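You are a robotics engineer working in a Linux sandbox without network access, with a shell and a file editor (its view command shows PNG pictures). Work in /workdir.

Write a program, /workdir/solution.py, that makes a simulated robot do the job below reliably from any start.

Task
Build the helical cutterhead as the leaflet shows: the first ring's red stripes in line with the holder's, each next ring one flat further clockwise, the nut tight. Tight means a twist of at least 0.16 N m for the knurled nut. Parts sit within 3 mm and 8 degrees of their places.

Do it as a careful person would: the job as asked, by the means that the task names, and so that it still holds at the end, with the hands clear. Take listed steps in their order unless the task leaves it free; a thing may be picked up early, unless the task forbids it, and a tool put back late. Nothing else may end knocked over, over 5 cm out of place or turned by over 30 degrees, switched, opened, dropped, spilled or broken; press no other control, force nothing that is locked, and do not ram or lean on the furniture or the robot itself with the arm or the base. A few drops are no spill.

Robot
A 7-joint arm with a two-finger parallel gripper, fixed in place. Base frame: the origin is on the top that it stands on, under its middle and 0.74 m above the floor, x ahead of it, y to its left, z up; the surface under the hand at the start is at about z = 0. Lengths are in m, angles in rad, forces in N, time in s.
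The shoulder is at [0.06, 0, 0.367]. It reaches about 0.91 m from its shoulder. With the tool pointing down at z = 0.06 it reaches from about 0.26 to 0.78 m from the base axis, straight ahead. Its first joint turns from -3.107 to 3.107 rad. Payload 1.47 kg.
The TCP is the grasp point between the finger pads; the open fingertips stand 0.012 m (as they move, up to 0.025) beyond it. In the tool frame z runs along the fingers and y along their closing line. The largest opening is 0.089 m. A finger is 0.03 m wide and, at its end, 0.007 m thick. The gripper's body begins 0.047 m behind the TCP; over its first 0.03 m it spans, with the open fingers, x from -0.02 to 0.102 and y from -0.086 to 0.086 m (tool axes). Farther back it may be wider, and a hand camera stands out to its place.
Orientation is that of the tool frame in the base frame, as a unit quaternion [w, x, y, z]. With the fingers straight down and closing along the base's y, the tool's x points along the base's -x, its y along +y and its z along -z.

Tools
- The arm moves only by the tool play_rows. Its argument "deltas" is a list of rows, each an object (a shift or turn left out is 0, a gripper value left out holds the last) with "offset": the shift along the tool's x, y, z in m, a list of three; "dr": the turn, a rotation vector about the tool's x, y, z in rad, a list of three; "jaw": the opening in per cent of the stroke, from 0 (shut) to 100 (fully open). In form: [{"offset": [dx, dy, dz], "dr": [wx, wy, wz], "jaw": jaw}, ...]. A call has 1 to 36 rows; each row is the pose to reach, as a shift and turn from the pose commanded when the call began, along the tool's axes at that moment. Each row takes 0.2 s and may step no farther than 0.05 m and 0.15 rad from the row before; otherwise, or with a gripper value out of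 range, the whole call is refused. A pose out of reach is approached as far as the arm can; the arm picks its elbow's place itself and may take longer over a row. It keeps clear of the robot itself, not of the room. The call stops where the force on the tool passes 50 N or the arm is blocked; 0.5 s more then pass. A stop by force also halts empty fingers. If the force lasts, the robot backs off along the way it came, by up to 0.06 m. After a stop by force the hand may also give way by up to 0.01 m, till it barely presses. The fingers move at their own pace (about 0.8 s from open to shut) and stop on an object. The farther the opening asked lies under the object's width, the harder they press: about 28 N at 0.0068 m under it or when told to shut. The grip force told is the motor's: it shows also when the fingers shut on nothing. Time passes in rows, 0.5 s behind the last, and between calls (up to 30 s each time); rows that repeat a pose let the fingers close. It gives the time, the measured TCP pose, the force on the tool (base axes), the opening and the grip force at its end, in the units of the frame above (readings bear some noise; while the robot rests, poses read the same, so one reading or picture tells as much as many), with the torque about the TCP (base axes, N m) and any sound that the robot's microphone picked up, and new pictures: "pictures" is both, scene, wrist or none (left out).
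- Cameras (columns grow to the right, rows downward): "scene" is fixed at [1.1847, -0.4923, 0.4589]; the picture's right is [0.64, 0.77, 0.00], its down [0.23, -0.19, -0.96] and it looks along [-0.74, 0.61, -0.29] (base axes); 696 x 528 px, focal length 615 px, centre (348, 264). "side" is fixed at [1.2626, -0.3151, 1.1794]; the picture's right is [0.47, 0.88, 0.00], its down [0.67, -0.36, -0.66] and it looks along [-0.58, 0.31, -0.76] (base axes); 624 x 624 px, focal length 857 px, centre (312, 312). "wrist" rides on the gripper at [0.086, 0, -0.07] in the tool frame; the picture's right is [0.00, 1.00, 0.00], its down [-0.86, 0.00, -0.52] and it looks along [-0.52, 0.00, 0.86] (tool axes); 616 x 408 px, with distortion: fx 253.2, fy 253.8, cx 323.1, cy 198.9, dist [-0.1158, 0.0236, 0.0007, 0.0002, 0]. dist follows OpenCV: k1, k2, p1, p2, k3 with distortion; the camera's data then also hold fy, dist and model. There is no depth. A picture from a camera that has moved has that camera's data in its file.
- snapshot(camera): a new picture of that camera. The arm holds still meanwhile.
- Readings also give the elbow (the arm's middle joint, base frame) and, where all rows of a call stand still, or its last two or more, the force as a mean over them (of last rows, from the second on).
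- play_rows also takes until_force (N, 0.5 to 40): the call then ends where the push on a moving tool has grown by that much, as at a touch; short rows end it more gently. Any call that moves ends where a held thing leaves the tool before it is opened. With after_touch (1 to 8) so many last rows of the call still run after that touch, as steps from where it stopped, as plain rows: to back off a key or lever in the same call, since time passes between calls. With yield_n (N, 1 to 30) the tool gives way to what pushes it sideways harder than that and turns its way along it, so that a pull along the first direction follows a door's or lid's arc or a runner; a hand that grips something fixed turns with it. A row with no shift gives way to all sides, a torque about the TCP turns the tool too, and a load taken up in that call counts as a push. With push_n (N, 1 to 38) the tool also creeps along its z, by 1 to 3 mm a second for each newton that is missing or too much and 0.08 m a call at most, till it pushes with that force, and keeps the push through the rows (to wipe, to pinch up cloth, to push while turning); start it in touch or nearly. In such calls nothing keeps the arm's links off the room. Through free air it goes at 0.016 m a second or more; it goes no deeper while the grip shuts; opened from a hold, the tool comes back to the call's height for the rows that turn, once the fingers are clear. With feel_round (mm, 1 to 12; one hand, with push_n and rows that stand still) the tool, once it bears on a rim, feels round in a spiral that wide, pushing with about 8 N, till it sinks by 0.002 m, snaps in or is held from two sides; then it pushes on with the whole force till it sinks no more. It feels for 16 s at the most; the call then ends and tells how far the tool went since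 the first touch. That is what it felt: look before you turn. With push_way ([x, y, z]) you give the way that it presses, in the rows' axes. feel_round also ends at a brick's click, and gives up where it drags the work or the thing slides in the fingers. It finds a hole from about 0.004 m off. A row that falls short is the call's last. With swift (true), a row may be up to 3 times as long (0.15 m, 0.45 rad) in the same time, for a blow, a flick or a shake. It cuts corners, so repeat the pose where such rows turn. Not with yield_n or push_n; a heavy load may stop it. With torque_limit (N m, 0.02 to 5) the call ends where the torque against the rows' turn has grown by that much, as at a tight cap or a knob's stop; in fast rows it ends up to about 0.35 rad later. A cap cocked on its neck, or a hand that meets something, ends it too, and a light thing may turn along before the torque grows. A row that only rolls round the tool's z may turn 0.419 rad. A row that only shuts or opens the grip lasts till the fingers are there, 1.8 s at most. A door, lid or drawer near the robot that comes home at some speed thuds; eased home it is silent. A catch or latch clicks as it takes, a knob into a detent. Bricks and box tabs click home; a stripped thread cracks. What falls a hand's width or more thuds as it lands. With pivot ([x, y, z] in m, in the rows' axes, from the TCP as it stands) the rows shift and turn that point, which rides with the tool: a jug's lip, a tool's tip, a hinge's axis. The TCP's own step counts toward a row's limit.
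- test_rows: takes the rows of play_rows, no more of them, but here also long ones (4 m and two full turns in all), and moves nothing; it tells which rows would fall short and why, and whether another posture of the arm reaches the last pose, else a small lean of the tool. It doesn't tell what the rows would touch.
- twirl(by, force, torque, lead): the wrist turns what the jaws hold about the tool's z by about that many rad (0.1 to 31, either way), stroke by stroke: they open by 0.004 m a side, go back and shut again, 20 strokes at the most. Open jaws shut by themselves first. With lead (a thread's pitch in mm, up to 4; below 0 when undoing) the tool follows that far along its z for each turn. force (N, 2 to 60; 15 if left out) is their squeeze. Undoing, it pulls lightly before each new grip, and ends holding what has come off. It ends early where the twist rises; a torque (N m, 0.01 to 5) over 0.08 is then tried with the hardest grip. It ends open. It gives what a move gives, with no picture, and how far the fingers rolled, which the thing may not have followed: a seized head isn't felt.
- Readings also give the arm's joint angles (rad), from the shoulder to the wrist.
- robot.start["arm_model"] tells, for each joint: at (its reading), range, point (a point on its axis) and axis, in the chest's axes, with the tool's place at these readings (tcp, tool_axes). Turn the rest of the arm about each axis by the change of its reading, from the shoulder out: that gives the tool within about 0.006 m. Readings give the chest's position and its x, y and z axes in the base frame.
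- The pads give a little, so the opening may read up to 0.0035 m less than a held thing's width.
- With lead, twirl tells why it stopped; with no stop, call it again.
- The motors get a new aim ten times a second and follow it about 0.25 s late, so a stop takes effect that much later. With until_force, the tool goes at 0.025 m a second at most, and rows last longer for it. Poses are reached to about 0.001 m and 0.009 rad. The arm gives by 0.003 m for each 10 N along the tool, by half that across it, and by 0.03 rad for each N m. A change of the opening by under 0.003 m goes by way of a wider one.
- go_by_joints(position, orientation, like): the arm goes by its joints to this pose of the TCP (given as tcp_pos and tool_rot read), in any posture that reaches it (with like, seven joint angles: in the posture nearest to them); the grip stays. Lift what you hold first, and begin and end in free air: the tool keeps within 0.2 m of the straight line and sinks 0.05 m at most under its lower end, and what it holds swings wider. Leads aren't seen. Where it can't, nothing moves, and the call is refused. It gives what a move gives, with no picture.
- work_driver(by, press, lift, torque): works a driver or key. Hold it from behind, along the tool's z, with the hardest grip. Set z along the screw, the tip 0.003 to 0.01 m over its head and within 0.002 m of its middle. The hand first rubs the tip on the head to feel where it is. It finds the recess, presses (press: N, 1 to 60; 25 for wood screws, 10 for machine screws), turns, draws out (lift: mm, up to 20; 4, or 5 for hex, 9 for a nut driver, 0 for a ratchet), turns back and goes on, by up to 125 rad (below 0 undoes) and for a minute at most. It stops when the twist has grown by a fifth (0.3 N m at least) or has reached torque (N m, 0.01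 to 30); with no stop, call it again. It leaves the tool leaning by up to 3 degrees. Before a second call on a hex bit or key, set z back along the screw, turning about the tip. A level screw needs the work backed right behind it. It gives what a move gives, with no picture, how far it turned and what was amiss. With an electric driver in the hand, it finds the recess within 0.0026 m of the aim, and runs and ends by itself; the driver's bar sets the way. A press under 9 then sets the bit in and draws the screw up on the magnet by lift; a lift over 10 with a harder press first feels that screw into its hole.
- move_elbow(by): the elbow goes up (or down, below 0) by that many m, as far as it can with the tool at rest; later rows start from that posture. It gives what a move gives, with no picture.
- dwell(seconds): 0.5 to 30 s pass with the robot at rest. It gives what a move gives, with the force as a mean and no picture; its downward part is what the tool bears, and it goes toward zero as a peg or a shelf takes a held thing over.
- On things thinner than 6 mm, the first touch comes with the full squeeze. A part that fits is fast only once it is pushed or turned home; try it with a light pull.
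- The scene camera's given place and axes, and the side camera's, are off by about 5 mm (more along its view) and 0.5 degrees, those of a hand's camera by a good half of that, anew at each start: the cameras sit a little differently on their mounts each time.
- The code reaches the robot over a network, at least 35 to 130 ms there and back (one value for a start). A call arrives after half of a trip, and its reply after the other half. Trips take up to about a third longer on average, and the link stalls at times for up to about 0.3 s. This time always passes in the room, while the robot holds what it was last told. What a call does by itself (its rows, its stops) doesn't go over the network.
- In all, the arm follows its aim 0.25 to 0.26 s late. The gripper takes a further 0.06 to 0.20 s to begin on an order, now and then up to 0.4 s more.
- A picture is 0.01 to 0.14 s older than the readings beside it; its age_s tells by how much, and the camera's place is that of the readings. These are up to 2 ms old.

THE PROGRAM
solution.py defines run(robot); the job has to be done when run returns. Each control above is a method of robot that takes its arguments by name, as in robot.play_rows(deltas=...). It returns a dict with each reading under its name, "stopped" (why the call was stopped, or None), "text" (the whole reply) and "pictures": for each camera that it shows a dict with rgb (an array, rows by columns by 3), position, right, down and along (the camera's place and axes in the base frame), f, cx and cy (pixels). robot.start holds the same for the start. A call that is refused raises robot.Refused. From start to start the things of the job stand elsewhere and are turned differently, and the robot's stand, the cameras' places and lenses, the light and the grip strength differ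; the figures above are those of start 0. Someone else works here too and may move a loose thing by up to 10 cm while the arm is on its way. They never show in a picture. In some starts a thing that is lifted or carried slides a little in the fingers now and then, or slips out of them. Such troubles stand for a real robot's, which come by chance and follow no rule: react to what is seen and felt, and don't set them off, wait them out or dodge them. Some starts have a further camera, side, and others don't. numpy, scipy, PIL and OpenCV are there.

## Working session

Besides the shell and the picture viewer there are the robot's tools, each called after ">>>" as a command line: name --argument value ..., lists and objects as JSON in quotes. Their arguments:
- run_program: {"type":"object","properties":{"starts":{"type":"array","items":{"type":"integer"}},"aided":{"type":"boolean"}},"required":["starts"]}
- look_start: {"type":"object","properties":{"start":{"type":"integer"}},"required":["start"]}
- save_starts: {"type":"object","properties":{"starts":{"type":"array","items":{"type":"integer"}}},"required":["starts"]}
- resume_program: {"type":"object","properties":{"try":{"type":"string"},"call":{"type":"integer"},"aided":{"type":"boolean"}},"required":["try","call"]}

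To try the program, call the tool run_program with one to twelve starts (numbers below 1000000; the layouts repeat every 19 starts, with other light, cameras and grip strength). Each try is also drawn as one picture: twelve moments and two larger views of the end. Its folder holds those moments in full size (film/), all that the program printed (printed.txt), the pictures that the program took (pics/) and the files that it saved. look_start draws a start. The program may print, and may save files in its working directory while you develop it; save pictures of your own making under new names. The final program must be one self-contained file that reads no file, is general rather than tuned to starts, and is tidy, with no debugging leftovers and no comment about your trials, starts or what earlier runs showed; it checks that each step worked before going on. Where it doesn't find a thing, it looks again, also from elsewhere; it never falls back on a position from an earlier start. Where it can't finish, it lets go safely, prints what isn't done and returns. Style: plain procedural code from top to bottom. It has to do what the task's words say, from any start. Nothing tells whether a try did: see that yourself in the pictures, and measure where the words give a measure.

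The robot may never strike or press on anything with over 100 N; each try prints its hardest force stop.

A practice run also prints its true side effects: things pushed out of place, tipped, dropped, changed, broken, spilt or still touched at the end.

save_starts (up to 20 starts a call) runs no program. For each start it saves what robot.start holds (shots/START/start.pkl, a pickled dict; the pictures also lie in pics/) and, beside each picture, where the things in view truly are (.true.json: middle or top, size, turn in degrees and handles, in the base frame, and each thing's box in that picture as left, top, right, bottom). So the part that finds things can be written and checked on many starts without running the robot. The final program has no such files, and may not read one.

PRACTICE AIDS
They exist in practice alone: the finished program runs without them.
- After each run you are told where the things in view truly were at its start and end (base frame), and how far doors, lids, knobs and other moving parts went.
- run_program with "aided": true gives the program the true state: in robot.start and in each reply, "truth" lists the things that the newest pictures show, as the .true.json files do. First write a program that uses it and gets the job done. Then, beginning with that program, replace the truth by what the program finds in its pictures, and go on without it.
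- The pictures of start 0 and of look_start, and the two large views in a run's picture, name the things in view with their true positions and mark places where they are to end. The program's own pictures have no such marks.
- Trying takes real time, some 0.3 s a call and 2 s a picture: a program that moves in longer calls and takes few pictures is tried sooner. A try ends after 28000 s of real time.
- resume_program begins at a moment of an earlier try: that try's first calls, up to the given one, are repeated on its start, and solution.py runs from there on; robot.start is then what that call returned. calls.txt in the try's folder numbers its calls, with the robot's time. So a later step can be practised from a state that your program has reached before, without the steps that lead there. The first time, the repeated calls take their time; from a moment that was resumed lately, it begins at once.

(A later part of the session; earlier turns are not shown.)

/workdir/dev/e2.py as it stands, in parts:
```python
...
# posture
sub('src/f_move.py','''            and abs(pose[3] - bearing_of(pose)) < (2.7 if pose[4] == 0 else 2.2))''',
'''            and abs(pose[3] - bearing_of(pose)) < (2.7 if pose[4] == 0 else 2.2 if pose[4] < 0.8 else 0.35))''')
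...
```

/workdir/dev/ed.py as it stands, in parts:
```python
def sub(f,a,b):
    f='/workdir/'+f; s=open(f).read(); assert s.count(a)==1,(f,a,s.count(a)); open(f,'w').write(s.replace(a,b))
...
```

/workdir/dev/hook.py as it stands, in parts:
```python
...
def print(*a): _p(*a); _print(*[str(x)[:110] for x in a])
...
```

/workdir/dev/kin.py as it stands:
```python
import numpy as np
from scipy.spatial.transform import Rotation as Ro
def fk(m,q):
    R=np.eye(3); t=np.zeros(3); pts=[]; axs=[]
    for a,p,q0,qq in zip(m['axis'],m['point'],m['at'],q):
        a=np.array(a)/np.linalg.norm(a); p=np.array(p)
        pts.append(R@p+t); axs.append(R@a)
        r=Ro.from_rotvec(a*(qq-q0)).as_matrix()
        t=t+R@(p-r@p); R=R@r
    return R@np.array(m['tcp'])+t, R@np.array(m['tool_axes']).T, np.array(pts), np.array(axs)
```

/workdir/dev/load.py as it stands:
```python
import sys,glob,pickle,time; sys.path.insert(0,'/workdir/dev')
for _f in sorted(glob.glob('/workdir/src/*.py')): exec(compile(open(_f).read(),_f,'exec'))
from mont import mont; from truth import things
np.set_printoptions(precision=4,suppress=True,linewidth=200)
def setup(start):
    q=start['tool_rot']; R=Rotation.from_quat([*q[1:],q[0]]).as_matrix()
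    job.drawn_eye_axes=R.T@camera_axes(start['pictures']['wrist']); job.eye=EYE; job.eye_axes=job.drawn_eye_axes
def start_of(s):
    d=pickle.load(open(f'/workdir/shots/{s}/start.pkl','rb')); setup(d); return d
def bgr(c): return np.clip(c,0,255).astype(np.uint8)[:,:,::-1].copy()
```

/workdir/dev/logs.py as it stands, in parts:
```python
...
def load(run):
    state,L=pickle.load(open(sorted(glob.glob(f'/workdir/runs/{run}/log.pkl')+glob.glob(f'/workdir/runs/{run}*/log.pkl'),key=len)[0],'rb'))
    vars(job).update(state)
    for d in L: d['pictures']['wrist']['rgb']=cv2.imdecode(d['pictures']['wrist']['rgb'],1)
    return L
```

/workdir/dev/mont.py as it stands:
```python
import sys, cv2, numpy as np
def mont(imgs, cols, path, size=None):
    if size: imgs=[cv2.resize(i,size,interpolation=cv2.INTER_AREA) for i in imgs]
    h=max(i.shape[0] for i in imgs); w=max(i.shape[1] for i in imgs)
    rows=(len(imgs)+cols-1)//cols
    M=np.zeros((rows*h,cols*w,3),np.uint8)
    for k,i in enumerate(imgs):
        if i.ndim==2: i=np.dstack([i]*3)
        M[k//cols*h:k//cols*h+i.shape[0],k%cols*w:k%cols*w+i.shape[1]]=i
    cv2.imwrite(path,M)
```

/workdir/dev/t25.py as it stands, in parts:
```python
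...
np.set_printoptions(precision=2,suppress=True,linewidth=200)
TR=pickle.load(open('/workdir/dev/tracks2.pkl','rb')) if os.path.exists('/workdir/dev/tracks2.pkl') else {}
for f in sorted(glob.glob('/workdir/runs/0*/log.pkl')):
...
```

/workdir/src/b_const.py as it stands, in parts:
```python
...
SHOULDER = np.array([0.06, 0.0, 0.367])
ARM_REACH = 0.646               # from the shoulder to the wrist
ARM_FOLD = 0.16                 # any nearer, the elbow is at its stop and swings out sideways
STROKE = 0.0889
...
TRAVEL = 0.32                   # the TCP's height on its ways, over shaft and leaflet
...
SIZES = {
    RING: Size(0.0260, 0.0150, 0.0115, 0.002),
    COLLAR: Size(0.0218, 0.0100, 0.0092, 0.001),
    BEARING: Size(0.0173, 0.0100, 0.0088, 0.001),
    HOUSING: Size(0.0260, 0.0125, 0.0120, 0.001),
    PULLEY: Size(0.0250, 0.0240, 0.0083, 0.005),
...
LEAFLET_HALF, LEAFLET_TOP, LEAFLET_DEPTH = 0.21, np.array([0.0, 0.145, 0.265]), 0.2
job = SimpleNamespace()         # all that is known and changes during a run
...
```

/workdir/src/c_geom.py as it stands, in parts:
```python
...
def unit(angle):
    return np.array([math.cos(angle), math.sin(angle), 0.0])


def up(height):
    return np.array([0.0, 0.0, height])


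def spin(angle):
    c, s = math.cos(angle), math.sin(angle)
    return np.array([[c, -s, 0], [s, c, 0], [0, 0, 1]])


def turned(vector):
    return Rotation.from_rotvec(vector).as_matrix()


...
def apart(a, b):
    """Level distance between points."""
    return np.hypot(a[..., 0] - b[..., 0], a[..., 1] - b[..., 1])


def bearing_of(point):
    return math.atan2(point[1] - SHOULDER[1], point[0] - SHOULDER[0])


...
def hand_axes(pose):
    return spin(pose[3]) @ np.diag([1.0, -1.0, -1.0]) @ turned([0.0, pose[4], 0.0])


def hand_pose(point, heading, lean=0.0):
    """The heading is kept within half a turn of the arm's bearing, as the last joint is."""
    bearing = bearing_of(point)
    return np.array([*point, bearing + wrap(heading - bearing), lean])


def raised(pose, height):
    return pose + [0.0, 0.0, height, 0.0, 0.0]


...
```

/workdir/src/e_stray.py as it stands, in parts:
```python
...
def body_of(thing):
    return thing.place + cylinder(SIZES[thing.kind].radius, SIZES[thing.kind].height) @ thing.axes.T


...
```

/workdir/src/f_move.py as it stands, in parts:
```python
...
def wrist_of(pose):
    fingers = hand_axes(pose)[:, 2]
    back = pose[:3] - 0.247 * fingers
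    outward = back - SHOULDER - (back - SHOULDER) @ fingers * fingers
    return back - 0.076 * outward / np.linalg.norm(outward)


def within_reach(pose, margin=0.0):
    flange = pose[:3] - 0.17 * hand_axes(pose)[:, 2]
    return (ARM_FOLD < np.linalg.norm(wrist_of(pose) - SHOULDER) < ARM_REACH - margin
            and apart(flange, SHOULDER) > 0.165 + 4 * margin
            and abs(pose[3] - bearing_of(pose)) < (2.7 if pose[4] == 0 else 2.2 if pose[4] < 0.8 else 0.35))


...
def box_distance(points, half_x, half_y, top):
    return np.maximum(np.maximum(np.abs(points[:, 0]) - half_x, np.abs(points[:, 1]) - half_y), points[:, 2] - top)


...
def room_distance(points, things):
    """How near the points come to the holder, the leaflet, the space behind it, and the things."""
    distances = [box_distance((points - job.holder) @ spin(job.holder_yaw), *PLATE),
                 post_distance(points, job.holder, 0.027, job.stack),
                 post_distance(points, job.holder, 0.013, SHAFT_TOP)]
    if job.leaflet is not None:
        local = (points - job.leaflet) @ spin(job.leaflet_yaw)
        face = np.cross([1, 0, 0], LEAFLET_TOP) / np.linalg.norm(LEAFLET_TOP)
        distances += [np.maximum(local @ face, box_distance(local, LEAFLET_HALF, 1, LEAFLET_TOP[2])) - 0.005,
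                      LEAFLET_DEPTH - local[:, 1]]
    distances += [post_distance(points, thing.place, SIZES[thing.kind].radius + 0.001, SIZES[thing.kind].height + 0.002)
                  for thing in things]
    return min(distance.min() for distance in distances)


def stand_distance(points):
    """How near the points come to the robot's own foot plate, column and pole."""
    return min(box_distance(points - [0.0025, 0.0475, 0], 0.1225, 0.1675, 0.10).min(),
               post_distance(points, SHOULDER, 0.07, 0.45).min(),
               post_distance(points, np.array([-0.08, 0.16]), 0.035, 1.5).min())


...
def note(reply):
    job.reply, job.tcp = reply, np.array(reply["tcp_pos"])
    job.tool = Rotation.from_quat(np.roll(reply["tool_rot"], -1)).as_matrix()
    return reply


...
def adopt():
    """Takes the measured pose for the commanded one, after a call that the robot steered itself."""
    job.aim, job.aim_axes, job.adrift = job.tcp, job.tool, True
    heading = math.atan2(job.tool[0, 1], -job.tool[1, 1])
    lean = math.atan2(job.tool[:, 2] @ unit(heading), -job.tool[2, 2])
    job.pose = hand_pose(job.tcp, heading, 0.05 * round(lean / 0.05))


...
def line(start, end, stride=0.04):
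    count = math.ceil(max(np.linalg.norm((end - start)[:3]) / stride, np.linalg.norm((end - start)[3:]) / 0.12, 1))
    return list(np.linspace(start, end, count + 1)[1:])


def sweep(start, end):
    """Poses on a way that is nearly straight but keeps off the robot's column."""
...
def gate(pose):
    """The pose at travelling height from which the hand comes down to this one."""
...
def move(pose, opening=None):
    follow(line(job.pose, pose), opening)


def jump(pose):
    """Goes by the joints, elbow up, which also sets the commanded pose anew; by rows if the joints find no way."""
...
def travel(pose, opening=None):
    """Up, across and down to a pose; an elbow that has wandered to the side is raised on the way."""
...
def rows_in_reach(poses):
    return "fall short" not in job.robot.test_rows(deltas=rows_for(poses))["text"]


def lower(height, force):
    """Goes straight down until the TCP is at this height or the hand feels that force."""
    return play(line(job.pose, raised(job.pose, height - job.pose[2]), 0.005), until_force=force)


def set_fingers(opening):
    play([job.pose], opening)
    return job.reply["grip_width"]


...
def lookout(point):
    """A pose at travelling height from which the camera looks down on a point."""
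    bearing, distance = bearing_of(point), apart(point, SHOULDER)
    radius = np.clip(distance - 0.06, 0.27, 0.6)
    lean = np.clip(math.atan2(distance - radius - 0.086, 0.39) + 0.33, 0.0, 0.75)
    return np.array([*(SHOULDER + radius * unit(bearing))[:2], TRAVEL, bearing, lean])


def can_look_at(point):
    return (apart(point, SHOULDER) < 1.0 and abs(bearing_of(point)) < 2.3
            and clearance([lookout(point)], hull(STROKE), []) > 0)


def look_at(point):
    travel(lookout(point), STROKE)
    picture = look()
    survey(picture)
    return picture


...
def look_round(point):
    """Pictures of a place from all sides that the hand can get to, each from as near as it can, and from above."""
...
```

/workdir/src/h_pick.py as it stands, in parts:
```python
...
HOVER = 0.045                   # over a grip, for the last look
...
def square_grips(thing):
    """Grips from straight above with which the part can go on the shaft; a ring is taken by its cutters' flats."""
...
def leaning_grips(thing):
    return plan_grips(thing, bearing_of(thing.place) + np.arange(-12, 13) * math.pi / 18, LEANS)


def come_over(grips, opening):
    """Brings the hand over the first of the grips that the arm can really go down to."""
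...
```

View /workdir/view/w2_scene.png

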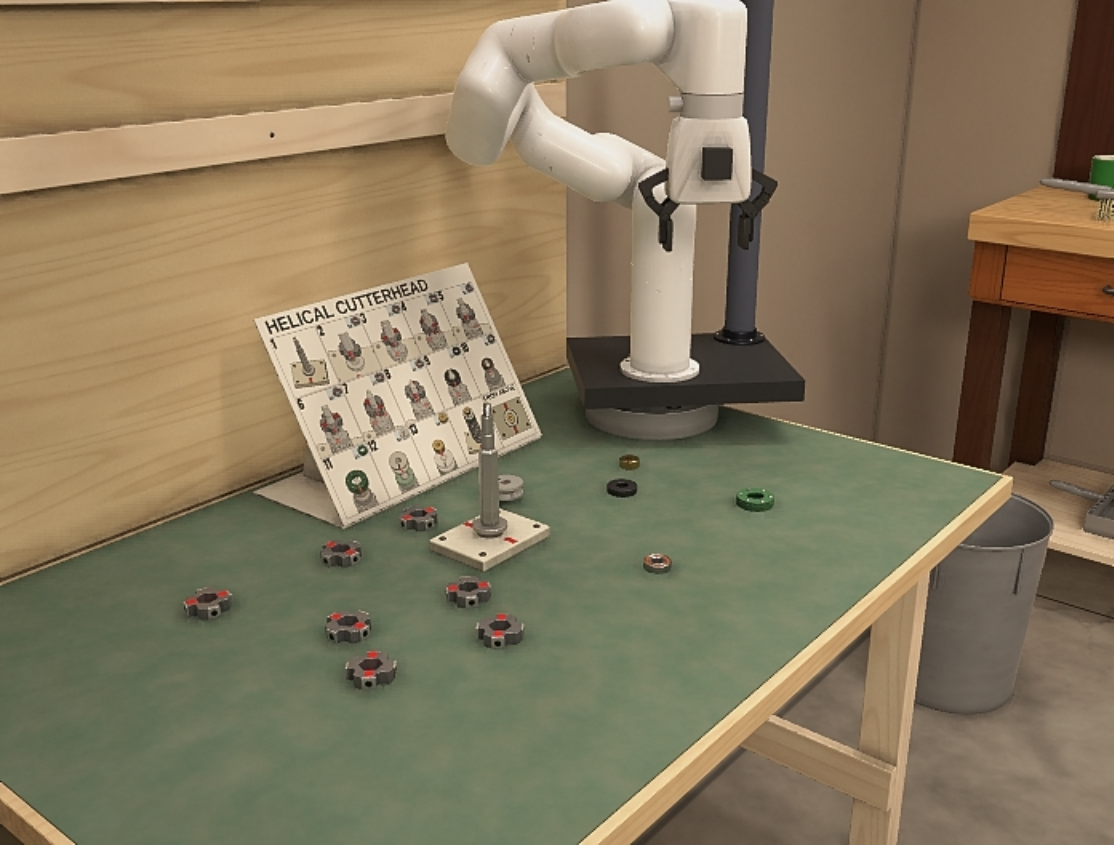

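View /workdir/view/w2_side.png

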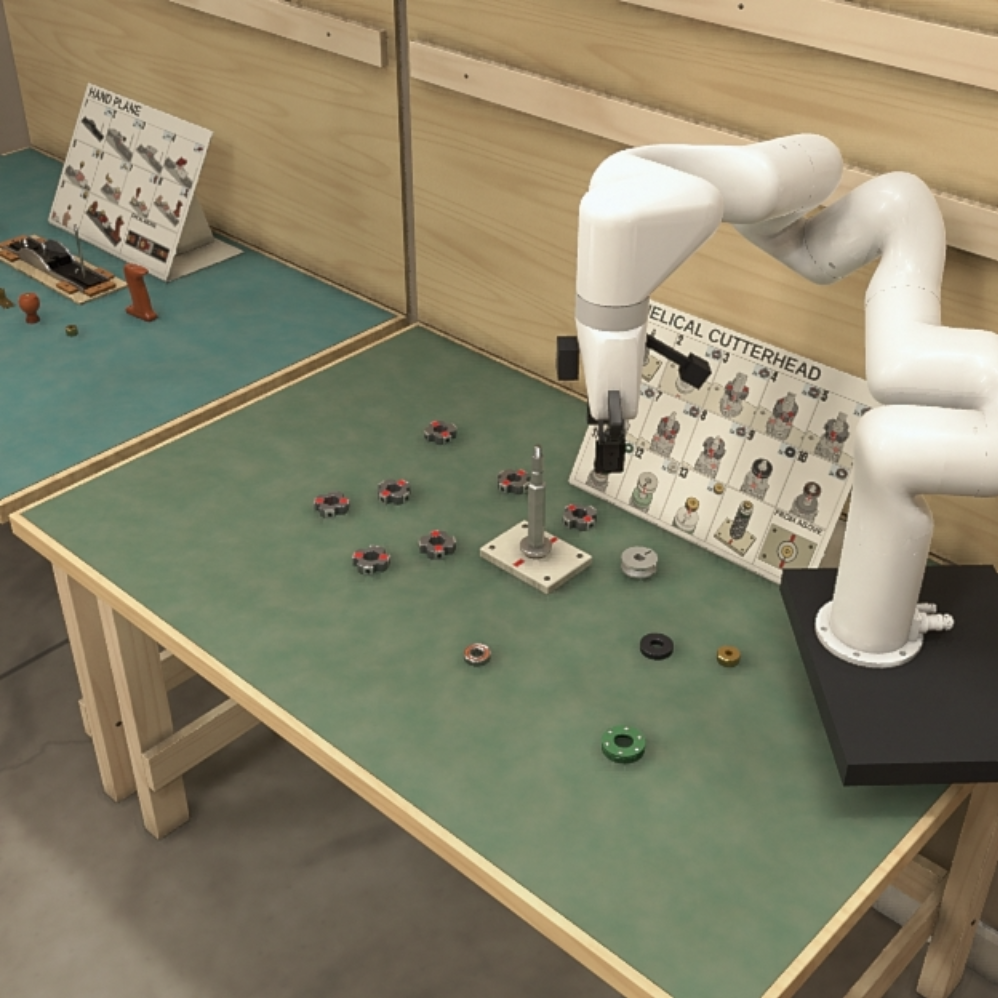

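```bash
cd /workdir && cat > dev/t30.py <<'E'
exec(open('/workdir/dev/load.py').read())
from kin import fk
d=pickle.load(open(f'/workdir/shots/2/start.pkl','rb')); p=d['pictures']['scene']
s,L=pickle.load(open('/workdir/runs/024_start2/log.pkl','rb'))
def ray(u,v): return np.array(p['along'])+np.array(p['right'])*(u/1.6-p['cx'])/p['f']+np.array(p['down'])*(v/1.6-p['cy'])/p['f']
def loc(x): return (x-s['leaflet'])@spin(s['leaflet_yaw'])
P=np.array(p['position'])
for u,v in [(0,578),(565,366),(342,526),(540,436),(254,492)]:
    r=ray(u,v); print(loc(P-r*P[2]/r[2]))
for u,v in [(0,140),(0,192),(440,95),(440,135),(100,2)]:
    r=ray(u,v); o=loc(P); rr=r@spin(s['leaflet_yaw']); print(o+rr*(0.19-o[1])/rr[1])
pts=fk(d['arm_model'],d['joint angles'])[2]+[0,0,0.3669]; print(loc(pts), d['elbow'], pts)
E
python3 dev/t30.py; cat runs/022_start21/printed.txt; cat runs/022_start21/calls.txt | wc -l
```

```text
[-0.5593  0.2166  0.0005]
[0.5302 0.21   0.0005]
[-0.1989  0.0049  0.0005]
[0.2214 0.0124 0.0005]
[-0.2046  0.1872  0.0005]
[-0.483   0.19    0.5183]
[-0.4926  0.19    0.4628]
[0.2004 0.19   0.5201]
[0.1974 0.19   0.4609]
[-0.3423  0.19    0.659 ]
[[ 0.3585 -0.1182  0.3674]
 [ 0.3585 -0.1182  0.3674]
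 [ 0.2074  0.0961  0.4982]
 [ 0.1824  0.0604  0.5276]
 [ 0.1189 -0.2698  0.6288]
 [ 0.1189 -0.2698  0.6288]
 [ 0.117  -0.3458  0.5318]] [0.0573, -0.2501, 0.526] [[ 0.06    0.      0.3669]
 [ 0.06    0.      0.3669]
 [ 0.0154 -0.2584  0.4977]
 [ 0.0583 -0.2508  0.5271]
 [ 0.3366 -0.0621  0.6283]
 [ 0.3366 -0.0621  0.6283]
 [ 0.3917 -0.0097  0.5313]]
Setback: stopped in row 1: the arm was blocked (forearm on something outside); the commanded pose is now the measured one.
Setback: stopped in row 1: the arm was blocked (forearm on something outside); the commanded pose is now the measured one.
The cutterhead is built.
421
```

```bash
cd /workdir && cat > dev/ik.py <<'E'
import numpy as np, pickle
from scipy.spatial.transform import Rotation as Ro
from kin import fk
M=pickle.load(open('/workdir/shots/2/start.pkl','rb'))['arm_model']; RG=np.array(M['range']); CH=np.array([0,0,0.3669])
def step_ik(q,pos,R,W=np.ones(7),home=None,k=0.0):
    q=np.array(q,float)
    for it in range(8):
        t,Rq,pts,axs=fk(M,q)
        e=np.r_[pos-CH-t,Ro.from_matrix(R@Rq.T).as_rotvec()]
        if np.linalg.norm(e)<1e-4 and it: break
        J=np.vstack([np.cross(axs,t-pts).T,axs.T]); w=W.copy()
        for _ in range(2):
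            Jp=(J*w).T@np.linalg.inv((J*w)@J.T+1e-5*np.eye(6)); dq=Jp@e
            if home is not None and it==0: dq+=(np.eye(7)-Jp@J)@(k*(home-q))
            over=((q+dq<RG[:,0])|(q+dq>RG[:,1]))
            if not over.any(): break
            w[over]=1e-4
        dq*=min(1,0.4/np.abs(dq).max()); q=np.clip(q+dq,RG[:,0],RG[:,1])
    return q
E
cat > dev/t31.py <<'E'
exec(open('/workdir/dev/t25.py').read().split("if __name__")[0])
from ik import *
s=TR['024_start2']; T=s['track']; vars(job).update({k:s[k] for k in ('holder','holder_yaw','leaflet','leaflet_yaw')})
for a,b in zip(T[:-1],T[1:]):
    if b[0]-a[0]>2 or a[0]<30: continue
    A,B=a[5:10],b[5:10]
    if np.linalg.norm(A-B)<0.1: continue
    path=line(A,gate(A))+sweep(gate(A),B) if abs(B[2]-TRAVEL)<1e-6 and abs(bearing_of(A)-bearing_of(B))+abs(A[3]-B[3])>0.01 else line(A,B)
    q=a[10:]
    for p in path: q=step_ik(q,p[:3],hand_axes(p))
    print(int(b[0]),len(path),'true',b[10:],'sim',q,'elbow err %.3f'%np.linalg.norm(fk(M,q)[2][3]-fk(M,b[10:])[2][3]))
E
python3 dev/t31.py
```

```text
31 3 true [-0.78  0.1  -0.11  1.95  0.01  1.1  -0.01] sim [-0.78  0.09 -0.1   1.95  0.01  1.1  -0.01] elbow err 0.001
33 6 true [-0.83  0.52 -0.05  2.13  0.04  0.49 -0.03] sim [-0.8   0.52 -0.08  2.13  0.08  0.49 -0.06] elbow err 0.005
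39 7 true [-0.78 -0.28 -0.09  2.44 -0.04  0.72  0.03] sim [-0.81 -0.28 -0.08  2.43 -0.03  0.72  0.02] elbow err 0.002
43 2 true [-0.78 -0.22 -0.1   2.47 -0.05  0.44  0.03] sim [-0.78 -0.22 -0.1   2.47 -0.05  0.44  0.04] elbow err 0.000
45 6 true [-0.93  0.46  0.09  2.54  0.15 -0.31 -0.14] sim [-0.95  0.46  0.11  2.54  0.18 -0.31 -0.17] elbow err 0.003
51 8 true [-1.05 -0.36  0.16  2.5   0.08  0.74 -0.06] sim [-1.07 -0.36  0.18  2.5   0.1   0.73 -0.08] elbow err 0.003
55 13 true [-0.93  0.15  0.12  1.87 -0.29  1.28 -0.97] sim [-0.95  0.16  0.14  1.87 -0.3   1.28 -0.97] elbow err 0.001
57 6 true [-0.93  0.55  0.09  2.03 -0.48  0.75 -0.74] sim [-0.91  0.55  0.06  2.04 -0.46  0.74 -0.76] elbow err 0.004
63 18 true [-1.07 -0.32  0.14  2.47  0.06  0.72 -0.05] sim [-1.06 -0.32  0.13  2.46  0.06  0.73 -0.05] elbow err 0.001
67 5 true [-1.31 -0.21  0.41  2.5  -0.39  0.27  0.67] sim [-1.31 -0.2   0.42  2.5  -0.38  0.28  0.66] elbow err 0.002
69 6 true [-1.5   0.55  0.56  2.28 -2.18  0.41  2.22] sim [-1.51  0.54  0.56  2.28 -2.17  0.41  2.2 ] elbow err 0.001
75 9 true [-0.96 -0.44  0.02  2.29  0.01  0.99 -0.01] sim [-1.27 -0.45  0.27  2.29  0.16  1.   -0.13] elbow err 0.038
77 4 true [-0.93 -0.27  0.03  2.42  0.01  0.73 -0.  ] sim [-0.94 -0.27  0.04  2.43  0.02  0.72 -0.01] elbow err 0.002
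79 9 true [-0.56 -0.81  0.16  2.73  0.13  1.13 -0.12] sim [-0.59 -0.81  0.18  2.73  0.15  1.14 -0.14] elbow err 0.006
83 7 true [-0.64  0.04  0.24  2.98 -0.08  0.11  0.05] sim [-0.63  0.04  0.23  2.99 -0.08  0.12  0.05] elbow err 0.001
89 7 true [-0.61 -0.81  0.19  2.73  0.16  1.14 -0.15] sim [-0.65 -0.82  0.23  2.73  0.19  1.15 -0.18] elbow err 0.010
93 14 true [-0.72 -0.95  0.62  2.74  0.04  1.24  1.54] sim [-1.   -1.16  0.82  2.73  0.31  1.29  1.27] elbow err 0.095
103 10 true [ 0.29 -1.02 -0.53  2.75 -0.58  1.27  0.88] sim [ 0.24 -0.99 -0.49  2.75 -0.54  1.25  0.84] elbow err 0.015
106 3 true [ 0.3  -0.99 -0.59  2.72 -0.56  1.27  0.56] sim [ 0.37 -1.03 -0.64  2.71 -0.6   1.31  0.6 ] elbow err 0.020
```

```bash
cd /workdir && cat > dev/t31.py <<'E'
exec(open('/workdir/dev/t25.py').read().split("if __name__")[0])
from ik import *
cases=[]
for key in ('024_start2','024_start11'):
  s=TR[key]; T=s['track']; vars(job).update({k:s[k] for k in ('holder','holder_yaw','leaflet','leaflet_yaw')})
  for a,b in zip(T[:-1],T[1:]):
    if b[0]-a[0]>1 or a[0]<30 or b[0] in (75,): continue
    A,B=a[5:10],b[5:10]
    if np.linalg.norm(A-B)<0.1: continue
    path=line(A,gate(A))+sweep(gate(A),B) if abs(B[2]-TRAVEL)<1e-6 and abs(bearing_of(A)-bearing_of(B))+abs(A[3]-B[3])>0.01 else line(A,B)
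    cases.append((a[10:],b[10:],path))
print(len(cases))
for k in (0,0.02,0.05,0.1):
  for name in ('j3','j35'):
    E=[]
    for qa,qb,path in cases:
        q=qa
        for p in path:
            home=q.copy(); home[2]=0
            if name=='j35': home[4]=0
            q=step_ik(q,p[:3],hand_axes(p),home=home,k=k)
        E.append(np.linalg.norm(fk(M,q)[2][3]-fk(M,qb)[2][3]))
    print(k,name,np.percentile(E,[50,90,100])*1000,np.mean(E)*1000)
E
python3 dev/t31.py
```

```text
58
0 j3 [  1.16   6.05 193.08] 7.0224101785135185
0 j35 [  1.16   6.05 193.08] 7.0224101785135185
0.02 j3 [  1.3    6.11 199.02] 7.012401795401143
0.02 j35 [  1.23   6.29 198.42] 6.927561227926863
0.05 j3 [  1.42   9.49 208.37] 7.67490357237818
0.05 j35 [  1.55  11.84 206.42] 7.769367667611197
0.1 j3 [  1.87  15.03 225.35] 9.09452431572471
0.1 j35 [  2.66  17.57 219.37] 9.579617372190551
```

```bash
cd /workdir && cat > dev/fake.py <<'E'
# kinematic stand-in for the robot: tells how near the elbow comes to the wall
exec(open('/workdir/dev/load.py').read())
from ik import *
np.set_printoptions(precision=2,suppress=True,linewidth=200)
class Fake:
    class Refused(Exception): pass
    def __init__(s,q):
        s.q=np.array(q,float); s.calls=0; s.maxY=-9; s.hits=[]; s.tag=''; s.elbows=0; s.rows=0
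        t,R,_,_=fk(M,s.q); s.aim,s.axes=t+CH,R
    def reply(s,text=''):
        t,R,pts,_=fk(M,s.q); s.calls+=1
        return {'tcp_pos':t+CH,'tool_rot':np.roll(Rotation.from_matrix(R).as_quat(),1),'stopped':None,'text':text,'joint angles':s.q.copy(),'elbow':pts[3]+CH,'grip_width':0.05}
    def watch(s):
        pts=fk(M,s.q)[2]+CH; Y=((pts[2:4]-job.leaflet)@spin(job.leaflet_yaw))[:,1].max(); s.maxY=max(s.maxY,Y)
    def play_rows(s,deltas,**k):
        for d in deltas:
            p=s.aim+s.axes@d['offset']; R=s.axes@turned(d['dr']); home=s.q.copy(); home[2]=0
            s.q=step_ik(s.q,p,R,home=home,k=0.01); s.watch(); s.rows+=1
        s.aim,s.axes=p,R
        return s.reply()
    def test_rows(s,deltas):
        q=s.q
        for d in deltas:
            p=s.aim+s.axes@d['offset']; R=s.axes@turned(d['dr']); q=step_ik(q,p,R)
            if np.linalg.norm(fk(M,q)[0]+CH-p)>0.003: return {'text':'fall short'}
        return {'text':''}
    def move_elbow(s,by):
        s.elbows+=1
        for _ in range(60):
            t,R,pts,axs=fk(M,s.q); J=np.vstack([np.cross(axs,t-pts).T,axs.T]); n=np.linalg.svd(J)[2][-1]
            z=[fk(M,s.q+a*0.05*n)[2][3][2] for a in (-1,0,1)]; a=np.argmax(z)-1
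            q=s.q+a*0.05*n
            if a==0 or (q<RG[:,0]).any() or (q>RG[:,1]).any(): break
            s.q=step_ik(q,s.aim,s.axes); s.watch()
        return s.reply()
    def go_by_joints(s,position,orientation,like):
        R=Rotation.from_quat(np.roll(orientation,-1)).as_matrix(); q=np.array(like)
        for _ in range(6): q=step_ik(q,np.array(position),R)
        q0=s.q
        for a in np.linspace(0,1,12): s.q=q0+a*(q-q0); s.watch()
        s.aim,s.axes=np.array(position),R
        return s.reply()
def scene(key):
    TR=pickle.load(open('/workdir/dev/tracks2.pkl','rb')); s=TR[key]
    vars(job).update({k:s[k] for k in ('holder','holder_yaw','leaflet','leaflet_yaw')})
    job.stack=0.06; job.things=[]; job.dev=lambda *a:None; job.held=None
def reset():
    b=bearing_of(job.holder); job.robot=Fake([b,0,0,1.9,0,1.2,0]); note(job.robot.reply()); adopt(); jump(lookout(job.holder)); job.robot.maxY=-9
look=lambda:None
survey=lambda p:None
E
cat > dev/t32.py <<'E'
exec(open('/workdir/dev/fake.py').read())
scene(sys.argv[1]); rng=np.random.default_rng(int(sys.argv[2])); reset(); out=[]; t0=time.time()
while len(out)<int(sys.argv[3]):
    place=SHOULDER*[1,1,0]+rng.uniform(0.13,0.75 if rng.random()<0.5 else 0.35)*unit(rng.uniform(-2,1.2))
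    l=(place-job.leaflet)@spin(job.leaflet_yaw)
    kind=rng.choice(list(SIZES)); th=SimpleNamespace(kind=str(kind),place=place,axes=spin(rng.uniform(0,6.3)))
    if not(-0.52<l[1]<0.15 and abs(l[0])<0.52) or room_distance(body_of(th),[])<0.005 or stand_distance(body_of(th))<0.005: continue
    rb=job.robot; rb.maxY=-9; Y=[]; what='square'; c0=rb.calls
    def mark(): Y.append(rb.maxY); rb.maxY=-9
    try:
        if not can_look_at(place): what='nolook'
        if rng.random()<0.15: look_round(place); what='round'
        look_at(place); mark()
        pose=come_over(square_grips(th),0.06)
        if pose is None: what='lean'; pose=come_over(leaning_grips(th),0.06)
        mark()
        if pose is None: what='none'
        else:
            lower(pose[2],8); move(raised(pose,HOVER)); mark()
            travel(hand_pose(job.holder+up(0.22),bearing_of(job.holder)+rng.uniform(-1.6,1.6))); mark()
    except Setback as e:
        what+=' setback'; mark(); reset()
    out.append((max(Y),what,rb.calls-c0))
    if max(Y)>0.06 or 'setback' in what or what in('none','nolook'): print(what,'r %.2f b %.2f'%(apart(place,SHOULDER),bearing_of(place)),'l',l[:2],np.array(Y), '' if pose is None else 'rel %.2f lean %.2f'%(pose[3]-bearing_of(pose),pose[4]))
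A=np.array([o[0] for o in out]); print('over .06',(A>0.06).sum(),'over .08',(A>0.08).sum(),'over .1',(A>0.1).sum(),'max %.3f'%A.max(),{w:sum(o[1]==w for o in out) for w in set(o[1] for o in out)},'calls %.1f'%np.mean([o[2] for o in out]),'%.0fs'%(time.time()-t0))
E
python3 dev/t32.py 024_start2 0 120
```

```text
none r 0.19 b -1.87 l [0.27 0.05] [-0.11 -9.  ] 
none r 0.15 b -1.60 l [ 0.26 -0.01] [-0.1 -9. ] 
none r 0.18 b -1.60 l [0.24 0.01] [-0.12 -9.  ] 
square r 0.28 b 1.07 l [ 0.44 -0.38] [ 0.11  0.09 -0.16  0.06] rel -0.02 lean 0.00
square r 0.26 b 1.08 l [ 0.43 -0.37] [ 0.09  0.09 -0.15  0.09] rel -0.10 lean 0.00
none r 0.18 b -1.77 l [0.26 0.03] [-0.08 -9.  ] 
square r 0.24 b 0.60 l [ 0.32 -0.35] [ 0.08  0.09 -0.13  0.09] rel 0.03 lean 0.00
lean r 0.20 b 0.55 l [ 0.31 -0.31] [ 0.07  0.08 -0.11  0.08] rel 0.00 lean -0.15
square r 0.31 b 1.14 l [ 0.47 -0.41] [ 0.11  0.09 -0.18  0.06] rel -0.54 lean 0.00
square r 0.24 b 0.41 l [ 0.27 -0.34] [ 0.08  0.09 -0.14  0.09] rel -0.03 lean 0.00
square r 0.28 b 0.64 l [ 0.32 -0.4 ] [ 0.1   0.1  -0.16  0.06] rel -0.05 lean 0.00
square r 0.26 b 0.64 l [ 0.32 -0.37] [ 0.09  0.09 -0.14  0.08] rel -0.06 lean 0.00
square r 0.37 b 0.41 l [ 0.22 -0.47] [ 0.08  0.08 -0.2  -0.02] rel -0.09 lean 0.00
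square r 0.24 b 0.16 l [ 0.22 -0.31] [ 0.06  0.07 -0.14  0.08] rel -0.00 lean 0.00
round r 0.29 b 0.07 l [ 0.17 -0.33] [ 0.08  0.07 -0.16  0.05] rel -0.06 lean 0.00
none r 0.18 b -1.94 l [0.29 0.04] [-0.12 -9.  ] 
square r 0.33 b 1.17 l [ 0.48 -0.42] [ 0.11  0.09 -0.18  0.06] rel 0.05 lean 0.00
square r 0.29 b 1.14 l [ 0.46 -0.39] [ 0.09  0.08 -0.16  0.08] rel 0.04 lean 0.00
lean r 0.23 b 0.48 l [ 0.29 -0.33] [ 0.07  0.07 -0.14  0.07] rel 0.00 lean -0.15
lean r 0.24 b 1.20 l [ 0.45 -0.33] [ 0.1   0.08 -0.13  0.07] rel -0.87 lean -0.15
lean r 0.19 b 0.76 l [ 0.35 -0.31] [ 0.07  0.07 -0.13  0.06] rel 0.00 lean -0.30
square r 0.30 b 0.97 l [ 0.41 -0.42] [ 0.11  0.1  -0.17  0.05] rel 0.07 lean 0.00
square r 0.24 b 0.27 l [ 0.24 -0.32] [ 0.06  0.07 -0.13  0.07] rel -0.01 lean 0.00
square r 0.28 b 0.58 l [ 0.3 -0.4] [ 0.1   0.1  -0.16  0.06] rel 0.06 lean 0.00
square r 0.38 b 1.11 l [ 0.48 -0.48] [ 0.1   0.07 -0.21  0.04] rel -0.66 lean 0.00
round r 0.28 b 0.32 l [ 0.23 -0.37] [ 0.09  0.09 -0.16  0.06] rel 0.06 lean 0.00
square r 0.32 b 0.85 l [ 0.38 -0.44] [ 0.12  0.1  -0.18  0.05] rel -0.06 lean 0.00
square r 0.25 b 0.97 l [ 0.41 -0.37] [ 0.09  0.09 -0.14  0.09] rel -0.07 lean 0.00
square r 0.23 b 0.66 l [ 0.33 -0.35] [ 0.08  0.09 -0.13  0.09] rel -0.04 lean 0.00
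lean r 0.22 b 0.53 l [ 0.3  -0.33] [ 0.07  0.07 -0.13  0.07] rel 0.00 lean -0.15
square r 0.33 b 0.41 l [ 0.24 -0.42] [ 0.12  0.1  -0.18  0.01] rel -0.08 lean 0.00
square r 0.25 b 0.84 l [ 0.37 -0.36] [ 0.09  0.1  -0.14  0.1 ] rel 0.01 lean 0.00
round r 0.31 b 0.45 l [ 0.25 -0.41] [ 0.11  0.1  -0.17  0.04] rel 0.04 lean 0.00
square r 0.29 b 0.18 l [ 0.2  -0.35] [ 0.1   0.09 -0.17  0.08] rel 0.06 lean 0.00
lean r 0.20 b 0.45 l [ 0.29 -0.31] [ 0.06  0.07 -0.12  0.07] rel 0.00 lean -0.15
square r 0.31 b 1.09 l [ 0.45 -0.41] [ 0.12  0.1  -0.18  0.05] rel -0.08 lean 0.00
round r 0.28 b 0.46 l [ 0.27 -0.38] [ 0.1   0.1  -0.16  0.07] rel 0.04 lean 0.00
square r 0.24 b 0.37 l [ 0.26 -0.34] [ 0.07  0.07 -0.14  0.07] rel 0.08 lean 0.00
lean r 0.17 b 0.64 l [ 0.33 -0.28] [ 0.07  0.07 -0.12  0.05] rel 0.00 lean -0.30
square r 0.34 b 0.19 l [ 0.17 -0.4 ] [ 0.08  0.07 -0.17 -0.01] rel 0.03 lean 0.00
lean r 0.18 b 0.93 l [ 0.38 -0.29] [ 0.08  0.08 -0.11  0.08] rel -0.69 lean -0.30
square r 0.24 b -0.04 l [ 0.18 -0.28] [ 0.08  0.02 -0.13 -0.02] rel -0.72 lean 0.00
lean r 0.19 b 1.01 l [ 0.4 -0.3] [ 0.08  0.08 -0.12  0.08] rel -1.04 lean -0.30
lean r 0.16 b 0.77 l [ 0.36 -0.28] [ 0.07  0.07 -0.11  0.06] rel -0.35 lean -0.30
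none r 0.15 b -1.55 l [ 0.25 -0.01] [ 0.04 -9.  ] 
round r 0.35 b 0.25 l [ 0.18 -0.42] [ 0.07  0.06 -0.18 -0.02] rel 0.23 lean 0.00
square r 0.28 b 1.14 l [ 0.46 -0.38] [ 0.11  0.09 -0.16  0.08] rel -1.09 lean 0.00
over .06 41 over .08 28 over .1 11 max 0.121 {'none': 6, 'lean': 36, 'round': 8, 'square': 70} calls 8.7 19s
```

```bash
cd /workdir && cp -r src src_bak6 && cat dev/ed.py && python3 - <<'E'
import sys; sys.path.insert(0,'dev')
from ed import *
sub('b_const','''ARM_REACH = 0.646               # from the shoulder to the wrist
''','''UPPER_ARM, FOREARM = 0.298, 0.351
ELBOW_ROOM = 0.19               # between the elbow and the wall
ARM_REACH = 0.646               # from the shoulder to the wrist
''')
sub('f_move','''def within_reach(pose, margin=0.0):
    flange = pose[:3] - 0.17 * hand_axes(pose)[:, 2]
    return (ARM_FOLD < np.linalg.norm(wrist_of(pose) - SHOULDER) < ARM_REACH - margin
            and apart(flange, SHOULDER) > 0.165 + 4 * margin
''','''def elbow_of(pose):
    """Where the elbow is when it stands as high as it can."""
    wrist = wrist_of(pose)
    span = np.linalg.norm(wrist - SHOULDER)
    bend = math.acos(np.clip((UPPER_ARM ** 2 + span ** 2 - FOREARM ** 2) / (2 * UPPER_ARM * span), -1, 1))
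    slope = math.asin((wrist - SHOULDER)[2] / span) + bend
    return SHOULDER + UPPER_ARM * (math.cos(slope) * unit(bearing_of(wrist)) + up(math.sin(slope)))


def wall_distance(points):
    """How far the points keep from the space behind the leaflet."""
    if job.leaflet is None:
        return math.inf
    return LEAFLET_DEPTH - np.max((points - job.leaflet) @ unit(job.leaflet_yaw + math.pi / 2))


def within_reach(pose, margin=0.0):
    flange = pose[:3] - 0.17 * hand_axes(pose)[:, 2]
    return (ARM_FOLD < np.linalg.norm(wrist_of(pose) - SHOULDER) < ARM_REACH - margin
            and apart(flange, SHOULDER) > 0.165 + 4 * margin
            and wall_distance(elbow_of(pose)) > ELBOW_ROOM + margin
''')
sub('f_move','''        distances += [np.maximum(local @ face, box_distance(local, LEAFLET_HALF, 1, LEAFLET_TOP[2])) - 0.005,
                      LEAFLET_DEPTH - local[:, 1]]
''','''        distances.append(np.maximum(local @ face, box_distance(local, LEAFLET_HALF, 1, LEAFLET_TOP[2])) - 0.005)
''')
sub('f_move','''    return min(distance.min() for distance in distances)
''','''    return min(wall_distance(points), *(distance.min() for distance in distances))
''')
sub('f_move','''    radius = np.clip(distance - 0.06, 0.27, 0.6)
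    lean = np.clip(math.atan2(distance - radius - 0.086, 0.39) + 0.33, 0.0, 0.75)
    return np.array([*(SHOULDER + radius * unit(bearing))[:2], TRAVEL, bearing, lean])
''','''    for radius in np.arange(np.clip(distance - 0.06, 0.27, 0.6), 0.605, 0.01):
        lean = min(math.atan2(distance - radius - 0.086, 0.39) + 0.33, 0.75)
        pose = np.array([*(SHOULDER + radius * unit(bearing))[:2], TRAVEL, bearing, lean])
        if wall_distance(elbow_of(pose)) > ELBOW_ROOM + 0.02:
            break
    return pose
''')
E
python3 dev/t32.py 024_start2 0 200
```

```text
def sub(f,a,b):
    f='/workdir/'+f; s=open(f).read(); assert s.count(a)==1,(f,a,s.count(a)); open(f,'w').write(s.replace(a,b))
def between(f,a,b,new):
    f='/workdir/'+f; s=open(f).read(); assert s.count(a)==1,(f,a,s.count(a)); i=s.index(a); j=s.index(b,i+1) if b else len(s); open(f,'w').write(s[:i]+new+s[j:])
none r 0.19 b -1.87 l [0.27 0.05] [-0.11 -9.  ] 
none r 0.15 b -1.60 l [ 0.26 -0.01] [-0.1 -9. ] 
none r 0.18 b -1.60 l [0.24 0.01] [-0.12 -9.  ] 
square r 0.28 b 1.07 l [ 0.44 -0.38] [ 0.11  0.09 -0.16  0.06] rel -0.02 lean 0.00
square r 0.26 b 1.08 l [ 0.43 -0.37] [ 0.09  0.09 -0.15  0.09] rel -0.10 lean 0.00
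none r 0.18 b -1.77 l [0.26 0.03] [-0.08 -9.  ] 
square r 0.24 b 0.60 l [ 0.32 -0.35] [ 0.08  0.09 -0.13  0.09] rel 0.03 lean 0.00
lean r 0.20 b 0.55 l [ 0.31 -0.31] [ 0.07  0.08 -0.11  0.08] rel 0.00 lean -0.15
square r 0.31 b 1.14 l [ 0.47 -0.41] [ 0.11  0.09 -0.18  0.06] rel -0.54 lean 0.00
square r 0.24 b 0.41 l [ 0.27 -0.34] [ 0.08  0.09 -0.14  0.09] rel -0.03 lean 0.00
square r 0.28 b 0.64 l [ 0.32 -0.4 ] [ 0.1   0.1  -0.16  0.06] rel -0.05 lean 0.00
square r 0.26 b 0.64 l [ 0.32 -0.37] [ 0.09  0.09 -0.14  0.08] rel -0.06 lean 0.00
square r 0.37 b 0.41 l [ 0.22 -0.47] [ 0.08  0.08 -0.2  -0.02] rel -0.09 lean 0.00
square r 0.24 b 0.16 l [ 0.22 -0.31] [ 0.06  0.07 -0.14  0.08] rel -0.00 lean 0.00
round r 0.29 b 0.07 l [ 0.17 -0.33] [ 0.08  0.07 -0.16  0.05] rel -0.06 lean 0.00
none r 0.18 b -1.94 l [0.29 0.04] [-0.12 -9.  ] 
square r 0.33 b 1.17 l [ 0.48 -0.42] [ 0.11  0.09 -0.18  0.06] rel 0.05 lean 0.00
square r 0.29 b 1.14 l [ 0.46 -0.39] [ 0.09  0.08 -0.16  0.08] rel 0.04 lean 0.00
lean r 0.23 b 0.48 l [ 0.29 -0.33] [ 0.07  0.07 -0.14  0.07] rel 0.00 lean -0.15
lean r 0.24 b 1.20 l [ 0.45 -0.33] [ 0.1   0.08 -0.13  0.07] rel -0.87 lean -0.15
lean r 0.19 b 0.76 l [ 0.35 -0.31] [ 0.07  0.07 -0.13  0.06] rel 0.00 lean -0.30
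square r 0.30 b 0.97 l [ 0.41 -0.42] [ 0.11  0.1  -0.17  0.05] rel 0.07 lean 0.00
square r 0.24 b 0.27 l [ 0.24 -0.32] [ 0.06  0.07 -0.13  0.07] rel -0.01 lean 0.00
square r 0.28 b 0.58 l [ 0.3 -0.4] [ 0.1   0.1  -0.16  0.06] rel 0.06 lean 0.00
square r 0.38 b 1.11 l [ 0.48 -0.48] [ 0.1   0.07 -0.21  0.04] rel -0.66 lean 0.00
round r 0.28 b 0.32 l [ 0.23 -0.37] [ 0.09  0.09 -0.16  0.06] rel 0.06 lean 0.00
square r 0.32 b 0.85 l [ 0.38 -0.44] [ 0.12  0.1  -0.18  0.05] rel -0.06 lean 0.00
square r 0.25 b 0.97 l [ 0.41 -0.37] [ 0.09  0.09 -0.14  0.09] rel -0.07 lean 0.00
square r 0.23 b 0.66 l [ 0.33 -0.35] [ 0.08  0.09 -0.13  0.09] rel -0.04 lean 0.00
lean r 0.22 b 0.53 l [ 0.3  -0.33] [ 0.07  0.07 -0.13  0.07] rel 0.00 lean -0.15
square r 0.33 b 0.41 l [ 0.24 -0.42] [ 0.12  0.1  -0.18  0.01] rel -0.08 lean 0.00
square r 0.25 b 0.84 l [ 0.37 -0.36] [ 0.09  0.1  -0.14  0.1 ] rel 0.01 lean 0.00
round r 0.31 b 0.45 l [ 0.25 -0.41] [ 0.11  0.1  -0.17  0.04] rel 0.04 lean 0.00
square r 0.29 b 0.18 l [ 0.2  -0.35] [ 0.1   0.09 -0.17  0.08] rel 0.06 lean 0.00
lean r 0.20 b 0.45 l [ 0.29 -0.31] [ 0.06  0.07 -0.12  0.07] rel 0.00 lean -0.15
square r 0.31 b 1.09 l [ 0.45 -0.41] [ 0.12  0.1  -0.18  0.05] rel -0.08 lean 0.00
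round r 0.28 b 0.46 l [ 0.27 -0.38] [ 0.1   0.1  -0.16  0.07] rel 0.04 lean 0.00
square r 0.24 b 0.37 l [ 0.26 -0.34] [ 0.07  0.07 -0.14  0.07] rel 0.08 lean 0.00
lean r 0.17 b 0.64 l [ 0.33 -0.28] [ 0.07  0.07 -0.12  0.05] rel 0.00 lean -0.30
square r 0.34 b 0.19 l [ 0.17 -0.4 ] [ 0.08  0.07 -0.17 -0.01] rel 0.03 lean 0.00
lean r 0.18 b 0.93 l [ 0.38 -0.29] [ 0.08  0.08 -0.11  0.08] rel -0.69 lean -0.30
square r 0.24 b -0.04 l [ 0.18 -0.28] [ 0.08  0.02 -0.13 -0.02] rel -0.72 lean 0.00
lean r 0.19 b 1.01 l [ 0.4 -0.3] [ 0.08  0.08 -0.12  0.08] rel -1.04 lean -0.30
lean r 0.16 b 0.77 l [ 0.36 -0.28] [ 0.07  0.07 -0.11  0.06] rel -0.35 lean -0.30
none r 0.15 b -1.55 l [ 0.25 -0.01] [ 0.04 -9.  ] 
round r 0.35 b 0.25 l [ 0.18 -0.42] [ 0.07  0.06 -0.18 -0.02] rel 0.23 lean 0.00
square r 0.28 b 1.14 l [ 0.46 -0.38] [ 0.11  0.09 -0.16  0.08] rel -1.09 lean 0.00
lean r 0.20 b 0.92 l [ 0.39 -0.32] [ 0.08  0.08 -0.12  0.08] rel -0.52 lean -0.15
square r 0.32 b 0.06 l [ 0.15 -0.36] [ 0.09  0.07 -0.17  0.02] rel 0.03 lean 0.00
lean r 0.20 b -0.01 l [ 0.22 -0.26] [ 0.07  0.01 -0.12 -0.01] rel 0.00 lean -0.15
square r 0.34 b 0.51 l [ 0.26 -0.45] [ 0.11  0.1  -0.19  0.  ] rel 0.03 lean 0.00
lean r 0.22 b 0.11 l [ 0.22 -0.29] [ 0.05  0.06 -0.13  0.07] rel 0.00 lean -0.15
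square r 0.28 b 0.27 l [ 0.22 -0.36] [ 0.08  0.08 -0.15  0.06] rel 0.33 lean 0.00
square r 0.32 b 1.11 l [ 0.46 -0.42] [ 0.11  0.09 -0.17  0.05] rel -0.07 lean 0.00
square r 0.33 b -0.11 l [ 0.1  -0.32] [ 0.09  0.03 -0.16 -0.03] rel -0.07 lean 0.00
lean r 0.16 b 0.79 l [ 0.36 -0.28] [ 0.07  0.07 -0.11  0.08] rel -0.52 lean -0.30
lean r 0.17 b 0.67 l [ 0.34 -0.29] [ 0.08  0.08 -0.12  0.07] rel 0.00 lean -0.30
lean r 0.16 b 0.10 l [ 0.26 -0.24] [ 0.08  0.03 -0.11  0.03] rel 0.00 lean -0.30
none r 0.16 b -1.98 l [0.3  0.03] [-0.08 -9.  ] 
square r 0.27 b 1.03 l [ 0.42 -0.38] [ 0.11  0.09 -0.15  0.07] rel -0.08 lean 0.00
square r 0.37 b 0.11 l [ 0.13 -0.4 ] [ 0.09  0.05 -0.19 -0.04] rel 0.06 lean 0.00
round r 0.33 b 0.45 l [ 0.25 -0.43] [ 0.09  0.07 -0.18 -0.02] rel 0.07 lean 0.00
none r 0.16 b -1.93 l [0.29 0.03] [-0.1 -9. ] 
square r 0.37 b 0.88 l [ 0.39 -0.48] [ 0.1   0.09 -0.2   0.05] rel 0.05 lean 0.00
square r 0.28 b 0.28 l [ 0.22 -0.36] [ 0.1   0.1  -0.16  0.07] rel -0.48 lean 0.00
none r 0.16 b -1.26 l [ 0.21 -0.04] [-0.1 -9. ] 
lean r 0.20 b 0.69 l [ 0.34 -0.32] [ 0.07  0.08 -0.12  0.08] rel 0.00 lean -0.15
square r 0.28 b 0.75 l [ 0.35 -0.39] [ 0.1   0.1  -0.15  0.07] rel -0.08 lean 0.00
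lean r 0.23 b 0.03 l [ 0.2  -0.28] [ 0.07  0.03 -0.13  0.03] rel 0.00 lean -0.15
lean r 0.16 b 0.44 l [ 0.3  -0.27] [ 0.06  0.06 -0.11  0.06] rel 0.00 lean -0.30
lean r 0.20 b 0.70 l [ 0.34 -0.32] [ 0.07  0.08 -0.11  0.08] rel 0.00 lean -0.15
square r 0.35 b 1.01 l [ 0.44 -0.46] [ 0.11  0.1  -0.2   0.06] rel -0.07 lean 0.00
none r 0.15 b -1.53 l [ 0.25 -0.02] [ 0.01 -9.  ] 
lean r 0.17 b 0.41 l [ 0.3  -0.28] [ 0.06  0.06 -0.11  0.05] rel 0.00 lean -0.30
lean r 0.20 b 0.50 l [ 0.3  -0.31] [ 0.06  0.07 -0.12  0.06] rel 0.00 lean -0.15
none r 0.23 b -1.97 l [0.27 0.09] [-0.08 -9.  ] 
over .06 65 over .08 41 over .1 16 max 0.121 {'lean': 68, 'none': 11, 'round': 16, 'square': 105} calls 8.6 30sTraceback (most recent call last):
  File "<stdin>", line 3, in <module>
  File "/workdir/dev/ed.py", line 2, in sub
    f='/workdir/'+f; s=open(f).read(); assert s.count(a)==1,(f,a,s.count(a)); open(f,'w').write(s.replace(a,b))
                       ~~~~^^^
FileNotFoundError: [Errno 2] No such file or directory: '/workdir/b_const'
```

```bash
cd /workdir && python3 - <<'E' && sed -i 's/if max(Y)>0.06 or .setback. in what or what in(.none.,.nolook.)/if max(Y)>0.075 or "setback" in what or what in("nolook",)/' dev/t32.py && python3 dev/t32.py 024_start2 0 200 | tail -30
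import sys; sys.path.insert(0,'dev')
from ed import *
B,F='src/b_const.py','src/f_move.py'
sub(B,'''ARM_REACH = 0.646               # from the shoulder to the wrist
''','''UPPER_ARM, FOREARM = 0.298, 0.351
ELBOW_ROOM = 0.19               # between the elbow and the wall
ARM_REACH = 0.646               # from the shoulder to the wrist
''')
sub(F,'''def within_reach(pose, margin=0.0):
    flange = pose[:3] - 0.17 * hand_axes(pose)[:, 2]
    return (ARM_FOLD < np.linalg.norm(wrist_of(pose) - SHOULDER) < ARM_REACH - margin
            and apart(flange, SHOULDER) > 0.165 + 4 * margin
''','''def elbow_of(pose):
    """Where the elbow is when it stands as high as it can."""
    wrist = wrist_of(pose)
    span = np.linalg.norm(wrist - SHOULDER)
    bend = math.acos(np.clip((UPPER_ARM ** 2 + span ** 2 - FOREARM ** 2) / (2 * UPPER_ARM * span), -1, 1))
    slope = math.asin((wrist - SHOULDER)[2] / span) + bend
    return SHOULDER + UPPER_ARM * (math.cos(slope) * unit(bearing_of(wrist)) + up(math.sin(slope)))


def wall_distance(points):
    """How far the points keep from the space behind the leaflet."""
    if job.leaflet is None:
        return math.inf
    return LEAFLET_DEPTH - np.max((points - job.leaflet) @ unit(job.leaflet_yaw + math.pi / 2))


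def within_reach(pose, margin=0.0):
    flange = pose[:3] - 0.17 * hand_axes(pose)[:, 2]
    return (ARM_FOLD < np.linalg.norm(wrist_of(pose) - SHOULDER) < ARM_REACH - margin
            and apart(flange, SHOULDER) > 0.165 + 4 * margin
            and wall_distance(elbow_of(pose)) > ELBOW_ROOM + margin
''')
sub(F,'''        distances += [np.maximum(local @ face, box_distance(local, LEAFLET_HALF, 1, LEAFLET_TOP[2])) - 0.005,
                      LEAFLET_DEPTH - local[:, 1]]
''','''        distances.append(np.maximum(local @ face, box_distance(local, LEAFLET_HALF, 1, LEAFLET_TOP[2])) - 0.005)
''')
sub(F,'''    return min(distance.min() for distance in distances)
''','''    return min(wall_distance(points), *(distance.min() for distance in distances))
''')
sub(F,'''    radius = np.clip(distance - 0.06, 0.27, 0.6)
    lean = np.clip(math.atan2(distance - radius - 0.086, 0.39) + 0.33, 0.0, 0.75)
    return np.array([*(SHOULDER + radius * unit(bearing))[:2], TRAVEL, bearing, lean])
''','''    for radius in np.arange(np.clip(distance - 0.06, 0.27, 0.6), 0.605, 0.01):
        lean = min(math.atan2(distance - radius - 0.086, 0.39) + 0.33, 0.75)
        pose = np.array([*(SHOULDER + radius * unit(bearing))[:2], TRAVEL, bearing, lean])
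        if wall_distance(elbow_of(pose)) > ELBOW_ROOM + 0.02:
            break
    return pose
''')
E
```

```text
square r 0.29 b 1.14 l [ 0.46 -0.39] [ 0.06  0.02 -0.16  0.08] rel 0.04 lean 0.00
over .06 8 over .08 0 over .1 0 max 0.079 {'none': 11, 'square': 106, 'lean': 67, 'round': 16} calls 8.4 33s
```

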